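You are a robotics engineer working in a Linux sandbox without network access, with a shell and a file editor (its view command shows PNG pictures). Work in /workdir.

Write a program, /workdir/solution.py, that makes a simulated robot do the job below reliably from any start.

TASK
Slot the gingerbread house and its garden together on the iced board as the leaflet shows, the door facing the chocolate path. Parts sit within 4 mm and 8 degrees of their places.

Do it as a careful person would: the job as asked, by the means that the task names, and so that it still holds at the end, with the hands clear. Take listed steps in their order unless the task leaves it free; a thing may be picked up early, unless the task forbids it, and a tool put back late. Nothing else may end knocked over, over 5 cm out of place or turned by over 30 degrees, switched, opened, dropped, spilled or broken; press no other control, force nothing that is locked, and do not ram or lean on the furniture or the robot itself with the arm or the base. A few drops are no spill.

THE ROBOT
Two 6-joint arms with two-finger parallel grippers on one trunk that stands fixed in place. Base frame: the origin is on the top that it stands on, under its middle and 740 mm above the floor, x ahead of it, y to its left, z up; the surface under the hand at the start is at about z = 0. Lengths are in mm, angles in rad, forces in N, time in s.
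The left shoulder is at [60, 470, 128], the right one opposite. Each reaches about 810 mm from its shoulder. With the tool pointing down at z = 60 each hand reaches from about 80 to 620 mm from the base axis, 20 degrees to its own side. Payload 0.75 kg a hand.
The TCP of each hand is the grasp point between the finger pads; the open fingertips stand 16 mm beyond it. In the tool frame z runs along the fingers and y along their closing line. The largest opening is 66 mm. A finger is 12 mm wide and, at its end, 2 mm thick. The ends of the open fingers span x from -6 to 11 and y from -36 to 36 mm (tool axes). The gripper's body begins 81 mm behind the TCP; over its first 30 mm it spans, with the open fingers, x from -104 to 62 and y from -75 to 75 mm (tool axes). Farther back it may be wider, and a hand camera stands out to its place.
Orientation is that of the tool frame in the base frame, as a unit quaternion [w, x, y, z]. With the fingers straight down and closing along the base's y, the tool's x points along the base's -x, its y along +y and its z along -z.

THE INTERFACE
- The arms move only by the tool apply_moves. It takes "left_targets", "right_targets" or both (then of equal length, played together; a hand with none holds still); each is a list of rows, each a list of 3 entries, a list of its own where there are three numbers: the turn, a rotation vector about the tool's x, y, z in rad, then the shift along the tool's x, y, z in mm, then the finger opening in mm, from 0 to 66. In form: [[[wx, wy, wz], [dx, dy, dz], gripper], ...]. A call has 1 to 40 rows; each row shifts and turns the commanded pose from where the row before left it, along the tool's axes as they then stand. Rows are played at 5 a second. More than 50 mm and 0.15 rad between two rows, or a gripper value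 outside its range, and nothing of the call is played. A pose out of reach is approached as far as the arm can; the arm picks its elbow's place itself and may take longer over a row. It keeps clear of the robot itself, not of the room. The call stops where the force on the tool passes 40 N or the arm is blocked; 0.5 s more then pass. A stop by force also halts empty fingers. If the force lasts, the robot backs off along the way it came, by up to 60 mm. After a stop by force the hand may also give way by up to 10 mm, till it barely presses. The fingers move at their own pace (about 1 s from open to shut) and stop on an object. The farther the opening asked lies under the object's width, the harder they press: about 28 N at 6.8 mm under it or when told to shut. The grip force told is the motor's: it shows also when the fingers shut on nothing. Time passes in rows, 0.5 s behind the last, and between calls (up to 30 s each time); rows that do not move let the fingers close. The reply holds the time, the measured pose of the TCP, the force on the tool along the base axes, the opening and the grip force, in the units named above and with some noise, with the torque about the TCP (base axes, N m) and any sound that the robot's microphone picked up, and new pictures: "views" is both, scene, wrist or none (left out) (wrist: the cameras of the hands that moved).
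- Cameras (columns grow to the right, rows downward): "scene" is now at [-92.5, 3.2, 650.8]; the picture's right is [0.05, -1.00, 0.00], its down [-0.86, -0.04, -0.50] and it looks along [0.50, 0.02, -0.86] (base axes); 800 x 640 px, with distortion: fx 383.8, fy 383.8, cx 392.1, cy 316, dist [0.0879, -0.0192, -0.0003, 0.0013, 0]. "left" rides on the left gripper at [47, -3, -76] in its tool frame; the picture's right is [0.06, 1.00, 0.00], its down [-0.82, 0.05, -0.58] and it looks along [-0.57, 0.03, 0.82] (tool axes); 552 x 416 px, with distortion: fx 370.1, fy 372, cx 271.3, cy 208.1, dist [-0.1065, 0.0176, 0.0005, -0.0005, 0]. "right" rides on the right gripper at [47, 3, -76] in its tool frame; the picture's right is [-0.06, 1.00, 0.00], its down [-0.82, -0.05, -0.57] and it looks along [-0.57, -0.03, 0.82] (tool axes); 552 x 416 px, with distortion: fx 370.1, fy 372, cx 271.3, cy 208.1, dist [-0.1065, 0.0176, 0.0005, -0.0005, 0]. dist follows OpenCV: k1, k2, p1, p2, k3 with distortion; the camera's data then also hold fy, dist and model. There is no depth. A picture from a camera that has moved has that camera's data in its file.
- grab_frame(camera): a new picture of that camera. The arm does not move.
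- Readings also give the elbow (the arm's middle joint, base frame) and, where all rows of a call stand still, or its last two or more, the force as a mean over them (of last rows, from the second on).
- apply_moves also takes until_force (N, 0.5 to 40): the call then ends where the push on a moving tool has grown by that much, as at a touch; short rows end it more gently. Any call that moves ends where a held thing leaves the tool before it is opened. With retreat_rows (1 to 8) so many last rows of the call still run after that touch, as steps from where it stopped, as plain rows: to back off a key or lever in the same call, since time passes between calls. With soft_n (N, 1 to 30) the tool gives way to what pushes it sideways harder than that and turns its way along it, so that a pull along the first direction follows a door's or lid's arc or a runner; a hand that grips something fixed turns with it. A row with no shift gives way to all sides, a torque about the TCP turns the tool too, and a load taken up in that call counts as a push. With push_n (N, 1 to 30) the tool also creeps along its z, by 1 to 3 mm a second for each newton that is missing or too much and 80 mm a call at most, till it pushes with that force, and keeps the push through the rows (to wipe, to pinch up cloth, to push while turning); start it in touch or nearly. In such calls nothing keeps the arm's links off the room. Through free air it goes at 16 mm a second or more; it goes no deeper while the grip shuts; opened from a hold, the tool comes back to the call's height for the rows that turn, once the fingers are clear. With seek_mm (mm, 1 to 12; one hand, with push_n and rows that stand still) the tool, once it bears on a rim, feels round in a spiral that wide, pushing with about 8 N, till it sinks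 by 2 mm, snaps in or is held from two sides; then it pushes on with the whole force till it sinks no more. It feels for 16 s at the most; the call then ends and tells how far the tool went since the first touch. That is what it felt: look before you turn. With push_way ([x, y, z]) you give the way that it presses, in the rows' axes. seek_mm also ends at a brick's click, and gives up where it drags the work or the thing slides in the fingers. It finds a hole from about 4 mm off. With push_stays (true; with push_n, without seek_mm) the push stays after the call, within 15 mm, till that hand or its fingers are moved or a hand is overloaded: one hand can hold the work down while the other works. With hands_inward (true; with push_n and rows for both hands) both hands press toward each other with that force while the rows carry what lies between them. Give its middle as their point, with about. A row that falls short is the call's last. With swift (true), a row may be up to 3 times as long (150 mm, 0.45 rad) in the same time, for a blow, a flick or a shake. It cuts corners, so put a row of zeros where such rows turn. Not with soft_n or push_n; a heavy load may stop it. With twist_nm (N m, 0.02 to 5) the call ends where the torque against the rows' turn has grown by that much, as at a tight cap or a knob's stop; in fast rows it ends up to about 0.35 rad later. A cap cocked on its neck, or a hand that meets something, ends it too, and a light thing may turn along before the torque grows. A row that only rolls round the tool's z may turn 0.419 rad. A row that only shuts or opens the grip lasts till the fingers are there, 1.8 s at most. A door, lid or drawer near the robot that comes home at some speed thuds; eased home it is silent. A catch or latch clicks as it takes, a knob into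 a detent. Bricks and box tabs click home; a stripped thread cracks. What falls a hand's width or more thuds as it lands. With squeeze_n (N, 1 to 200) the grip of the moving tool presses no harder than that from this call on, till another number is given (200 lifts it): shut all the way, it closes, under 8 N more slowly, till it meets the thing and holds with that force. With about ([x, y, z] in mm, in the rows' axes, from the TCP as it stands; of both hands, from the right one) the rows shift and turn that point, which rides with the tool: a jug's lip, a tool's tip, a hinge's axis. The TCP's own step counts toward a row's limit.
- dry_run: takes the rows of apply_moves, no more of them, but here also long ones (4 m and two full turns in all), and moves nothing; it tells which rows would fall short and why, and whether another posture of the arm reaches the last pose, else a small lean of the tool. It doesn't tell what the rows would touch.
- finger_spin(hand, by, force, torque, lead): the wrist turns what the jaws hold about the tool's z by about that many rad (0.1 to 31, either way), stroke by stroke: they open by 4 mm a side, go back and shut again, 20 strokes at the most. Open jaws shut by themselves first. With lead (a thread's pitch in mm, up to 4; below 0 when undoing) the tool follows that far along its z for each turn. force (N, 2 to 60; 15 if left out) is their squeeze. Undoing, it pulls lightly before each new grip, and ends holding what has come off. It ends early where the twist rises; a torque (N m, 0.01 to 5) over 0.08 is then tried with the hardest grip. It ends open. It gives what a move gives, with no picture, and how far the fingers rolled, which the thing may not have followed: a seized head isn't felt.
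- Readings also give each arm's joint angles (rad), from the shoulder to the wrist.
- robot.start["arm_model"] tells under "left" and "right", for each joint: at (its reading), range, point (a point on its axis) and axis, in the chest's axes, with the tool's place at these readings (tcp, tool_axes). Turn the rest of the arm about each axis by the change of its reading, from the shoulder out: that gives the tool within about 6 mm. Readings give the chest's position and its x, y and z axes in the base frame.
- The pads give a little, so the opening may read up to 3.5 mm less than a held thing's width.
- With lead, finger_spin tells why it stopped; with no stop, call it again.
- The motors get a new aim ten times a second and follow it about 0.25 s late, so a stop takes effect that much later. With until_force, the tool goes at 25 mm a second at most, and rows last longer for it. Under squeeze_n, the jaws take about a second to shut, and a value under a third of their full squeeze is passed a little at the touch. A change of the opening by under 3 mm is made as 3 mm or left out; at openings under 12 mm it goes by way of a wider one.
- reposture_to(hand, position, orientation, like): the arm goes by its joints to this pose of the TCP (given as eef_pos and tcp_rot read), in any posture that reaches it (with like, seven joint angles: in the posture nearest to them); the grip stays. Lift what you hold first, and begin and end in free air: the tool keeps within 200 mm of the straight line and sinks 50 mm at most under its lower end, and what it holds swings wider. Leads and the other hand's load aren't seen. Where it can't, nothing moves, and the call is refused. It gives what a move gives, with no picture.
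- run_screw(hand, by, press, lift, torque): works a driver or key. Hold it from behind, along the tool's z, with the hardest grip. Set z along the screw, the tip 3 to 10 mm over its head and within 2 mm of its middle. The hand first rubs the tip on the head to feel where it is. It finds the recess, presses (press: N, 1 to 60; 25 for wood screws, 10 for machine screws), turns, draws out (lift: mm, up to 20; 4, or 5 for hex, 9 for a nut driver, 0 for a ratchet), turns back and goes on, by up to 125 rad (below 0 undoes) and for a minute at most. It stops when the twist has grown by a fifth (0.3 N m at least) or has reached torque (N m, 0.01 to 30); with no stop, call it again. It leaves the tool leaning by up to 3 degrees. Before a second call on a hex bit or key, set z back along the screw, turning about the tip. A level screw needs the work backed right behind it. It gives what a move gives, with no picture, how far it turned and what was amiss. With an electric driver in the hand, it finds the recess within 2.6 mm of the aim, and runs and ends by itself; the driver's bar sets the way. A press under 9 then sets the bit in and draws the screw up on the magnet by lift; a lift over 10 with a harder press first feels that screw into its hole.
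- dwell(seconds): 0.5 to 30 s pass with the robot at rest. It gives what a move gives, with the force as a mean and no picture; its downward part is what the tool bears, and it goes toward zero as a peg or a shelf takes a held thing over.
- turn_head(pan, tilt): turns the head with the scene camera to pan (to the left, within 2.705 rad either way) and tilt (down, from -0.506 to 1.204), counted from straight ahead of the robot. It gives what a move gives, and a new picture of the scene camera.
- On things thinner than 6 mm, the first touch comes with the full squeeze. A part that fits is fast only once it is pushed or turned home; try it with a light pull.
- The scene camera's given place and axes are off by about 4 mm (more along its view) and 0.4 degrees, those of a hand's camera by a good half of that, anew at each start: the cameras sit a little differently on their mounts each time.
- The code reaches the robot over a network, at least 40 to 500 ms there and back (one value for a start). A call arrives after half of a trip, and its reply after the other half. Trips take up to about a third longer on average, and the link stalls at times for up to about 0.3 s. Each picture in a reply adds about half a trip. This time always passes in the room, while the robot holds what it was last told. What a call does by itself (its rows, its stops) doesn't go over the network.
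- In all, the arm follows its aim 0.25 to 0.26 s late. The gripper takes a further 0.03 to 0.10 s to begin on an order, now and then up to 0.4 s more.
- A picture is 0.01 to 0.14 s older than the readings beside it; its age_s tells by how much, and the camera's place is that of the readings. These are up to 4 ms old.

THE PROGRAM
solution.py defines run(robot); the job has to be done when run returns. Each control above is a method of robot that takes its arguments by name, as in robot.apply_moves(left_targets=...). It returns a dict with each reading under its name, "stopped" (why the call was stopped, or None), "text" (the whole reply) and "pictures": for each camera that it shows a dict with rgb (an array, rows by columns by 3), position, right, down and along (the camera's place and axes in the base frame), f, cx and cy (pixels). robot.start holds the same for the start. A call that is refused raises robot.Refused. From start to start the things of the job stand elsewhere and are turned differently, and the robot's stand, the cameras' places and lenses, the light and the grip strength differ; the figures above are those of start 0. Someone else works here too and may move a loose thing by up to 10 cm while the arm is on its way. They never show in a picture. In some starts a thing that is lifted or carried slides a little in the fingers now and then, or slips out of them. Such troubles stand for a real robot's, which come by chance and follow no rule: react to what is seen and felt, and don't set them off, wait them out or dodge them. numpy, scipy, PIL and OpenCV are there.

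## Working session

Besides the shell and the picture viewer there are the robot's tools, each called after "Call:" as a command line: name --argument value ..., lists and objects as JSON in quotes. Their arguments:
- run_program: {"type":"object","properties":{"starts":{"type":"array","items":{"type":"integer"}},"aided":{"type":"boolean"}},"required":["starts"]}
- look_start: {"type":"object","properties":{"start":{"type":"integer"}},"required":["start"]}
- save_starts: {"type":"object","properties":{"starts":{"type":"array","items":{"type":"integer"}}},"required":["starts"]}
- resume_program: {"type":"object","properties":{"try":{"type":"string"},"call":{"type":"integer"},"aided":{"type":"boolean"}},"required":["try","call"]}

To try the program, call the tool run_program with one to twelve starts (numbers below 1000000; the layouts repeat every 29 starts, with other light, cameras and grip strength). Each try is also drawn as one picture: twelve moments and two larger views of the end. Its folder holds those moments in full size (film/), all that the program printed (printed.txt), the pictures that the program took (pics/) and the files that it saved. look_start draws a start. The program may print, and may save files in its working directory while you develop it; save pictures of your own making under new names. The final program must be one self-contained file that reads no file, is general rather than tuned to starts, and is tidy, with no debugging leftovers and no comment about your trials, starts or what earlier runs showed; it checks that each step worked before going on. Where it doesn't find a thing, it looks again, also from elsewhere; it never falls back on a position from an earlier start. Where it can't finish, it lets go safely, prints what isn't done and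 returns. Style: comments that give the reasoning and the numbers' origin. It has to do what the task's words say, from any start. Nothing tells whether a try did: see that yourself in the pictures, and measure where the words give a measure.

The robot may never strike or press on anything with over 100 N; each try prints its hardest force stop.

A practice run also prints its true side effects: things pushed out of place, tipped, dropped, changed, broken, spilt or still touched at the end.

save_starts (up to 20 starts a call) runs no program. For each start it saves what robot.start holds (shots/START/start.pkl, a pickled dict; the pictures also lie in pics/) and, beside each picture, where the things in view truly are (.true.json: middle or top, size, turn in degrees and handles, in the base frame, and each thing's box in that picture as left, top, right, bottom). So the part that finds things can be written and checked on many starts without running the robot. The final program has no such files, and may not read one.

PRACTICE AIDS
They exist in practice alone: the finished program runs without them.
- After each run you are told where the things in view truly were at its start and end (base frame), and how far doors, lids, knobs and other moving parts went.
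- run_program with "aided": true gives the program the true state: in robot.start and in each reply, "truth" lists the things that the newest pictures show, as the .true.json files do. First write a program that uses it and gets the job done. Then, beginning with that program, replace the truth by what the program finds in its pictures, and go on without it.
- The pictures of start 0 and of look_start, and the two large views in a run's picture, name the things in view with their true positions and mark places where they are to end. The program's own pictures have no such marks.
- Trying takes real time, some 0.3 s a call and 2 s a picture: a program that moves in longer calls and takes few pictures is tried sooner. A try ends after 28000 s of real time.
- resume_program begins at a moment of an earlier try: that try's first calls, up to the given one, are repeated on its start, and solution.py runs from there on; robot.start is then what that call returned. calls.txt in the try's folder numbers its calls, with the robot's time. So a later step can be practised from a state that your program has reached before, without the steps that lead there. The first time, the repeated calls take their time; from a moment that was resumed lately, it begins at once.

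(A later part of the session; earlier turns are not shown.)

Call:
run_program --starts '[19,35,16,37,31,20,18,30]' --aided true

```text
start 19: the program ran to its end; ended at 2718 s after 1758 calls; force stops 0; side effects: none; picture: runs/103_start19/film.png
truly, at the start (base frame, mm): iced house board middle [289.0, 28.0, 13.0], turned 176.0 degrees; gingerbread side wall middle [317.0, 376.0, 54.0], turned -93.0 degrees; door gable middle [367.0, 373.0, 67.0], turned -93.0 degrees; gingerbread roof panel middle [265.0, -325.0, 32.0], turned 0.0 degrees; biscuit tree middle [410.0, 250.0, 56.0], turned -93.0 degrees; biscuit fence middle [415.0, -197.0, 33.0], turned -90.0 degrees; lollipop middle [463.0, -260.0, 5.0], turned -18.0 degrees; gingerbread side wall middle [267.0, 379.0, 54.0], turned -93.0 degrees; window gable middle [417.0, 370.0, 67.0], turned -93.0 degrees; gingerbread roof panel middle [385.0, -325.0, 32.0], turned 0.0 degrees; biscuit tree middle [360.0, 253.0, 56.0], turned -93.0 degrees; biscuit fence middle [365.0, -197.0, 33.0], turned -90.0 degrees; lollipop middle [310.0, -222.0, 45.0], turned -90.0 degrees; gingerbread chimney middle [255.0, -214.0, 41.0], turned 51.0 degrees; gingerbread man middle [310.0, 256.0, 54.0], turned -93.0 degrees; biscuit snowman middle [260.0, 259.0, 54.0], turned -93.0 degrees
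truly, at the end (base frame, mm): iced house board middle [289.0, 28.0, 13.0], turned 176.0 degrees; gingerbread side wall middle [241.0, -3.0, 60.0], turned -94.0 degrees; door gable middle [289.0, 33.0, 85.0], turned 176.0 degrees; gingerbread roof panel middle [240.0, -2.0, 127.0], turned 176.0 degrees; biscuit tree middle [169.0, -23.0, 62.0], turned 175.0 degrees; biscuit fence middle [415.0, -197.0, 33.0], turned -90.0 degrees; lollipop middle [256.0, 107.0, 51.0], turned 176.0 degrees; gingerbread side wall middle [331.0, -10.0, 60.0], turned 86.0 degrees; window gable middle [283.0, -46.0, 85.0], turned 176.0 degrees; gingerbread roof panel middle [332.0, -9.0, 127.0], turned -4.0 degrees; biscuit tree middle [400.0, -40.0, 62.0], turned -4.0 degrees; biscuit fence middle [365.0, -197.0, 33.0], turned -90.0 degrees; lollipop middle [331.0, 100.0, 51.0], turned 175.0 degrees; gingerbread chimney middle [286.0, -6.0, 165.0], turned 176.0 degrees; gingerbread man middle [403.0, 64.0, 60.0], turned 176.0 degrees; biscuit snowman middle [180.0, 82.0, 60.0], turned -4.0 degrees

start 35: the program ran to its end; ended at 3348 s after 1810 calls; force stops 0; side effects: none; picture: runs/103_start35/film.png
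truly, at the start (base frame, mm): iced house board middle [325.0, 35.0, 13.0], turned -90.0 degrees; gingerbread side wall middle [329.0, 406.0, 54.0], turned -95.0 degrees; door gable middle [378.0, 401.0, 67.0], turned -95.0 degrees; gingerbread roof panel middle [270.0, -384.0, 32.0], turned 11.0 degrees; biscuit tree middle [418.0, 277.0, 56.0], turned -95.0 degrees; biscuit fence middle [394.0, -231.0, 33.0], turned -79.0 degrees; lollipop middle [243.0, -173.0, 5.0], turned -30.0 degrees; gingerbread side wall middle [279.0, 410.0, 54.0], turned -95.0 degrees; window gable middle [428.0, 397.0, 67.0], turned -95.0 degrees; gingerbread roof panel middle [388.0, -362.0, 32.0], turned 11.0 degrees; biscuit tree middle [368.0, 282.0, 56.0], turned -95.0 degrees; biscuit fence middle [345.0, -240.0, 33.0], turned -79.0 degrees; lollipop middle [295.0, -275.0, 45.0], turned -79.0 degrees; gingerbread chimney middle [286.0, -220.0, 41.0], turned -75.0 degrees; gingerbread man middle [318.0, 286.0, 54.0], turned -95.0 degrees; biscuit snowman middle [268.0, 290.0, 54.0], turned -95.0 degrees
truly, at the end (base frame, mm): iced house board middle [325.0, 35.0, 13.0], turned -90.0 degrees; gingerbread side wall middle [361.0, -10.0, 60.0], turned 180.0 degrees; door gable middle [320.0, 36.0, 85.0], turned 90.0 degrees; gingerbread roof panel middle [361.0, -11.0, 127.0], turned -90.0 degrees; biscuit tree middle [385.0, 151.0, 62.0], turned -90.0 degrees; biscuit fence middle [394.0, -231.0, 33.0], turned -79.0 degrees; lollipop middle [250.0, -1.0, 51.0], turned -91.0 degrees; gingerbread side wall middle [360.0, 80.0, 60.0], turned 180.0 degrees; window gable middle [400.0, 35.0, 85.0], turned -90.0 degrees; gingerbread roof panel middle [361.0, 82.0, 127.0], turned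 90.0 degrees; biscuit tree middle [385.0, -81.0, 62.0], turned -90.0 degrees; biscuit fence middle [345.0, -240.0, 33.0], turned -79.0 degrees; lollipop middle [250.0, 71.0, 51.0], turned 91.0 degrees; gingerbread chimney middle [361.0, 35.0, 165.0], turned -90.0 degrees; gingerbread man middle [280.0, 147.0, 60.0], turned -90.0 degrees; biscuit snowman middle [280.0, -77.0, 60.0], turned 90.0 degrees

start 16: the program ran to its end; ended at 3184 s after 1807 calls; force stops 0; side effects: none; picture: runs/103_start16/film.png
truly, at the start (base frame, mm): iced house board middle [275.0, 35.0, 13.0], turned -90.0 degrees; gingerbread side wall middle [261.0, 400.0, 54.0], turned -89.0 degrees; door gable middle [311.0, 401.0, 67.0], turned -89.0 degrees; gingerbread roof panel middle [215.0, -325.0, 32.0], turned 0.0 degrees; biscuit tree middle [364.0, 283.0, 56.0], turned -89.0 degrees; biscuit fence middle [365.0, -197.0, 33.0], turned -90.0 degrees; lollipop middle [223.0, -116.0, 31.0], turned -43.0 degrees; gingerbread side wall middle [211.0, 399.0, 54.0], turned -89.0 degrees; window gable middle [361.0, 403.0, 67.0], turned -89.0 degrees; gingerbread roof panel middle [335.0, -325.0, 32.0], turned 0.0 degrees; biscuit tree middle [314.0, 281.0, 56.0], turned -89.0 degrees; biscuit fence middle [315.0, -197.0, 33.0], turned -90.0 degrees; lollipop middle [444.0, -346.0, 5.0], turned -58.0 degrees; gingerbread chimney middle [195.0, -195.0, 41.0], turned -90.0 degrees; gingerbread man middle [264.0, 280.0, 54.0], turned -89.0 degrees; biscuit snowman middle [214.0, 279.0, 54.0], turned -89.0 degrees
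truly, at the end (base frame, mm): iced house board middle [275.0, 35.0, 13.0], turned -90.0 degrees; gingerbread side wall middle [310.0, 80.0, 60.0], turned -180.0 degrees; door gable middle [270.0, 34.0, 85.0], turned 90.0 degrees; gingerbread roof panel middle [312.0, -12.0, 127.0], turned -89.0 degrees; biscuit tree middle [335.0, -81.0, 62.0], turned -90.0 degrees; biscuit fence middle [365.0, -197.0, 33.0], turned -90.0 degrees; lollipop middle [200.0, 71.0, 51.0], turned -89.0 degrees; gingerbread side wall middle [311.0, -10.0, 60.0], turned -180.0 degrees; window gable middle [350.0, 35.0, 85.0], turned 90.0 degrees; gingerbread roof panel middle [310.0, 81.0, 127.0], turned 91.0 degrees; biscuit tree middle [335.0, 151.0, 62.0], turned 90.0 degrees; biscuit fence middle [315.0, -197.0, 33.0], turned -90.0 degrees; lollipop middle [200.0, -1.0, 51.0], turned -88.0 degrees; gingerbread chimney middle [311.0, 35.0, 165.0], turned 91.0 degrees; gingerbread man middle [230.0, 147.0, 60.0], turned -90.0 degrees; biscuit snowman middle [230.0, -77.0, 60.0], turned 91.0 degrees

start 37: the program ran to its end; ended at 3017 s after 1875 calls; force stops 0; side effects: none; picture: runs/103_start37/film.png
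truly, at the start (base frame, mm): iced house board middle [276.0, 38.0, 13.0], turned -5.0 degrees; gingerbread side wall middle [323.0, 375.0, 54.0], turned -88.0 degrees; door gable middle [373.0, 377.0, 67.0], turned -88.0 degrees; gingerbread roof panel middle [265.0, -325.0, 32.0], turned 0.0 degrees; biscuit tree middle [428.0, 259.0, 56.0], turned -88.0 degrees; biscuit fence middle [415.0, -197.0, 33.0], turned -90.0 degrees; lollipop middle [310.0, -169.0, 45.0], turned -90.0 degrees; gingerbread side wall middle [273.0, 373.0, 54.0], turned -88.0 degrees; window gable middle [423.0, 379.0, 67.0], turned -88.0 degrees; gingerbread roof panel middle [394.0, -343.0, 32.0], turned 2.0 degrees; biscuit tree middle [378.0, 257.0, 56.0], turned -88.0 degrees; biscuit fence middle [365.0, -197.0, 33.0], turned -90.0 degrees; lollipop middle [489.0, -209.0, 5.0], turned -38.0 degrees; gingerbread chimney middle [272.0, -159.0, 41.0], turned -102.0 degrees; gingerbread man middle [328.0, 255.0, 54.0], turned -88.0 degrees; biscuit snowman middle [278.0, 253.0, 54.0], turned -88.0 degrees
truly, at the end (base frame, mm): iced house board middle [276.0, 38.0, 13.0], turned -5.0 degrees; gingerbread side wall middle [235.0, 77.0, 60.0], turned -96.0 degrees; door gable middle [276.0, 32.0, 85.0], turned 174.0 degrees; gingerbread roof panel middle [234.0, 78.0, 127.0], turned 175.0 degrees; biscuit tree middle [398.0, 86.0, 62.0], turned -5.0 degrees; biscuit fence middle [415.0, -197.0, 33.0], turned -90.0 degrees; lollipop middle [305.0, -41.0, 51.0], turned -6.0 degrees; gingerbread side wall middle [324.0, 68.0, 60.0], turned 84.0 degrees; window gable middle [284.0, 112.0, 85.0], turned -6.0 degrees; gingerbread roof panel middle [326.0, 68.0, 127.0], turned -5.0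 degrees; biscuit tree middle [167.0, 109.0, 62.0], turned 175.0 degrees; biscuit fence middle [365.0, -197.0, 33.0], turned -90.0 degrees; lollipop middle [234.0, -31.0, 51.0], turned -3.0 degrees; gingerbread chimney middle [280.0, 74.0, 165.0], turned 175.0 degrees; gingerbread man middle [160.0, 3.0, 60.0], turned -5.0 degrees; biscuit snowman middle [384.0, -18.0, 60.0], turned -6.0 degrees

start 31: the program ran to its end; ended at 2771 s after 1906 calls; force stops 0; side effects: none; picture: runs/103_start31/film.png
truly, at the start (base frame, mm): iced house board middle [325.0, 37.0, 13.0], turned -89.0 degrees; gingerbread side wall middle [319.0, 385.0, 54.0], turned -87.0 degrees; gingerbread roof panel middle [265.0, -325.0, 32.0], turned 0.0 degrees; biscuit tree middle [425.0, 270.0, 56.0], turned -87.0 degrees; biscuit fence middle [415.0, -197.0, 33.0], turned -90.0 degrees; lollipop middle [454.0, -167.0, 5.0], turned 19.0 degrees; gingerbread side wall middle [269.0, 382.0, 54.0], turned -87.0 degrees; gingerbread roof panel middle [385.0, -325.0, 32.0], turned 0.0 degrees; biscuit tree middle [375.0, 268.0, 56.0], turned -87.0 degrees; biscuit fence middle [365.0, -197.0, 33.0], turned -90.0 degrees; lollipop middle [484.0, -205.0, 5.0], turned -32.0 degrees; gingerbread chimney middle [245.0, -195.0, 41.0], turned -90.0 degrees; gingerbread man middle [325.0, 265.0, 54.0], turned -87.0 degrees; biscuit snowman middle [275.0, 262.0, 54.0], turned -87.0 degrees; roof rack middle [325.0, -277.0, 9.0], turned -90.0 degrees; gingerbread leaflet middle [608.0, -236.0, 133.0], turned -90.0 degrees
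truly, at the end (base frame, mm): iced house board middle [325.0, 37.0, 13.0], turned -89.0 degrees; gingerbread side wall middle [361.0, -7.0, 60.0], turned -179.0 degrees; door gable middle [320.0, 37.0, 85.0], turned 91.0 degrees; gingerbread roof panel middle [361.0, -9.0, 127.0], turned -89.0 degrees; biscuit tree middle [384.0, 154.0, 62.0], turned -89.0 degrees; biscuit fence middle [415.0, -197.0, 33.0], turned -90.0 degrees; lollipop middle [120.0, -29.0, 5.0], turned 58.0 degrees; gingerbread side wall middle [359.0, 83.0, 60.0], turned -179.0 degrees; window gable middle [400.0, 38.0, 85.0], turned -89.0 degrees; gingerbread roof panel middle [360.0, 84.0, 127.0], turned 91.0 degrees; biscuit tree middle [386.0, -78.0, 62.0], turned -90.0 degrees; biscuit fence middle [365.0, -197.0, 33.0], turned -90.0 degrees; lollipop middle [484.0, -205.0, 5.0], turned -32.0 degrees; gingerbread chimney middle [360.0, 38.0, 165.0], turned -89.0 degrees; gingerbread man middle [278.0, 149.0, 60.0], turned -89.0 degrees; biscuit snowman middle [281.0, -75.0, 60.0], turned -89.0 degrees

start 20: the program ran to its end; ended at 3270 s after 1847 calls; force stops 0; side effects: none; picture: runs/103_start20/film.png
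truly, at the start (base frame, mm): iced house board middle [275.0, 35.0, 13.0], turned -90.0 degrees; gingerbread side wall middle [248.0, 399.0, 54.0], turned -86.0 degrees; door gable middle [298.0, 403.0, 67.0], turned -86.0 degrees; gingerbread roof panel middle [215.0, -325.0, 32.0], turned 0.0 degrees; biscuit tree middle [357.0, 287.0, 56.0], turned -86.0 degrees; biscuit fence middle [365.0, -197.0, 33.0], turned -90.0 degrees; lollipop middle [348.0, -112.0, 31.0], turned 152.0 degrees; gingerbread side wall middle [198.0, 396.0, 54.0], turned -86.0 degrees; window gable middle [348.0, 407.0, 67.0], turned -86.0 degrees; gingerbread roof panel middle [335.0, -325.0, 32.0], turned 0.0 degrees; biscuit tree middle [307.0, 283.0, 56.0], turned -86.0 degrees; biscuit fence middle [315.0, -197.0, 33.0], turned -90.0 degrees; lollipop middle [407.0, -155.0, 5.0], turned 38.0 degrees; gingerbread chimney middle [252.0, -199.0, 41.0], turned -119.0 degrees; gingerbread man middle [257.0, 280.0, 54.0], turned -86.0 degrees; biscuit snowman middle [207.0, 276.0, 54.0], turned -86.0 degrees
truly, at the end (base frame, mm): iced house board middle [275.0, 35.0, 13.0], turned -90.0 degrees; gingerbread side wall middle [310.0, 80.0, 60.0], turned -180.0 degrees; door gable middle [271.0, 35.0, 85.0], turned 90.0 degrees; gingerbread roof panel middle [310.0, 82.0, 127.0], turned 90.0 degrees; biscuit tree middle [335.0, -82.0, 62.0], turned -90.0 degrees; biscuit fence middle [365.0, -197.0, 33.0], turned -90.0 degrees; lollipop middle [199.0, 68.0, 51.0], turned 92.0 degrees; gingerbread side wall middle [311.0, -10.0, 60.0], turned -180.0 degrees; window gable middle [351.0, 36.0, 85.0], turned 90.0 degrees; gingerbread roof panel middle [310.0, -11.0, 127.0], turned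 -90.0 degrees; biscuit tree middle [335.0, 151.0, 62.0], turned 90.0 degrees; biscuit fence middle [315.0, -197.0, 33.0], turned -90.0 degrees; lollipop middle [200.0, -1.0, 51.0], turned 87.0 degrees; gingerbread chimney middle [310.0, 35.0, 165.0], turned -90.0 degrees; gingerbread man middle [230.0, 147.0, 60.0], turned -90.0 degrees; biscuit snowman middle [230.0, -77.0, 60.0], turned 90.0 degrees

start 18: the program ran to its end; ended at 2478 s after 1615 calls; force stops 0; side effects: none; picture: runs/103_start18/film.png
truly, at the start (base frame, mm): iced house board middle [260.0, 46.0, 13.0], turned -15.0 degrees; gingerbread side wall middle [308.0, 399.0, 54.0], turned -93.0 degrees; door gable middle [358.0, 396.0, 67.0], turned -93.0 degrees; gingerbread roof panel middle [265.0, -325.0, 32.0], turned 0.0 degrees; biscuit tree middle [402.0, 274.0, 56.0], turned -93.0 degrees; biscuit fence middle [415.0, -197.0, 33.0], turned -90.0 degrees; lollipop middle [310.0, -169.0, 45.0], turned -90.0 degrees; gingerbread side wall middle [258.0, 401.0, 54.0], turned -93.0 degrees; window gable middle [408.0, 394.0, 67.0], turned -93.0 degrees; gingerbread roof panel middle [385.0, -325.0, 32.0], turned 0.0 degrees; biscuit tree middle [352.0, 276.0, 56.0], turned -93.0 degrees; biscuit fence middle [365.0, -197.0, 33.0], turned -90.0 degrees; lollipop middle [461.0, -246.0, 5.0], turned 164.0 degrees; gingerbread chimney middle [245.0, -195.0, 41.0], turned -90.0 degrees; gingerbread man middle [302.0, 279.0, 54.0], turned -93.0 degrees; biscuit snowman middle [252.0, 281.0, 54.0], turned -93.0 degrees
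truly, at the end (base frame, mm): iced house board middle [260.0, 46.0, 13.0], turned -15.0 degrees; gingerbread side wall middle [226.0, 92.0, 60.0], turned -105.0 degrees; door gable middle [259.0, 41.0, 85.0], turned 165.0 degrees; gingerbread roof panel middle [225.0, 92.0, 127.0], turned 165.0 degrees; biscuit tree middle [388.0, 73.0, 62.0], turned -15.0 degrees; biscuit fence middle [415.0, -197.0, 33.0], turned -90.0 degrees; lollipop middle [275.0, -37.0, 51.0], turned -12.0 degrees; gingerbread side wall middle [313.0, 68.0, 60.0], turned 75.0 degrees; window gable middle [280.0, 118.0, 85.0], turned 165.0 degrees; gingerbread roof panel middle [314.0, 68.0, 127.0], turned -15.0 degrees; biscuit tree middle [164.0, 134.0, 62.0], turned 165.0 degrees; biscuit fence middle [365.0, -197.0, 33.0], turned -90.0 degrees; lollipop middle [206.0, -17.0, 51.0], turned 166.0 degrees; gingerbread chimney middle [270.0, 81.0, 165.0], turned -15.0 degrees; gingerbread man middle [140.0, 32.0, 60.0], turned -15.0 degrees; biscuit snowman middle [356.0, -27.0, 60.0], turned 165.0 degrees

start 30: the program ran to its end; ended at 3399 s after 1961 calls; force stops 0; side effects: none; picture: runs/103_start30/film.png
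truly, at the start (base frame, mm): iced house board middle [343.0, 42.0, 13.0], turned -92.0 degrees; gingerbread side wall middle [319.0, 402.0, 54.0], turned -91.0 degrees; door gable middle [369.0, 401.0, 67.0], turned -91.0 degrees; gingerbread roof panel middle [265.0, -325.0, 32.0], turned 0.0 degrees; biscuit tree middle [417.0, 280.0, 56.0], turned -91.0 degrees; biscuit fence middle [415.0, -197.0, 33.0], turned -90.0 degrees; lollipop middle [463.0, -172.0, 5.0], turned 32.0 degrees; gingerbread side wall middle [269.0, 403.0, 54.0], turned -91.0 degrees; window gable middle [419.0, 400.0, 67.0], turned -91.0 degrees; gingerbread roof panel middle [385.0, -325.0, 32.0], turned 0.0 degrees; biscuit tree middle [367.0, 281.0, 56.0], turned -91.0 degrees; biscuit fence middle [365.0, -197.0, 33.0], turned -90.0 degrees; lollipop middle [310.0, -222.0, 45.0], turned -90.0 degrees; gingerbread chimney middle [229.0, -188.0, 41.0], turned 16.0 degrees; gingerbread man middle [317.0, 282.0, 54.0], turned -91.0 degrees; biscuit snowman middle [267.0, 283.0, 54.0], turned -91.0 degrees
truly, at the end (base frame, mm): iced house board middle [343.0, 42.0, 13.0], turned -92.0 degrees; gingerbread side wall middle [376.0, -5.0, 60.0], turned 178.0 degrees; door gable middle [338.0, 42.0, 85.0], turned 88.0 degrees; gingerbread roof panel middle [376.0, -6.0, 127.0], turned -92.0 degrees; biscuit tree middle [407.0, 155.0, 62.0], turned -92.0 degrees; biscuit fence middle [415.0, -197.0, 33.0], turned -90.0 degrees; lollipop middle [130.0, 2.0, 5.0], turned 121.0 degrees; gingerbread side wall middle [379.0, 85.0, 60.0], turned 178.0 degrees; window gable middle [417.0, 39.0, 85.0], turned -92.0 degrees; gingerbread roof panel middle [380.0, 87.0, 127.0], turned 88.0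 degrees; biscuit tree middle [398.0, -77.0, 62.0], turned -91.0 degrees; gingerbread chimney middle [376.0, 40.0, 165.0], turned 88.0 degrees; gingerbread man middle [302.0, 156.0, 60.0], turned -92.0 degrees; biscuit snowman middle [293.0, -69.0, 60.0], turned 88.0 degrees; wall rack middle [344.0, 358.0, 9.0], turned -91.0 degrees; roof rack middle [325.0, -277.0, 9.0], turned -90.0 degrees
```

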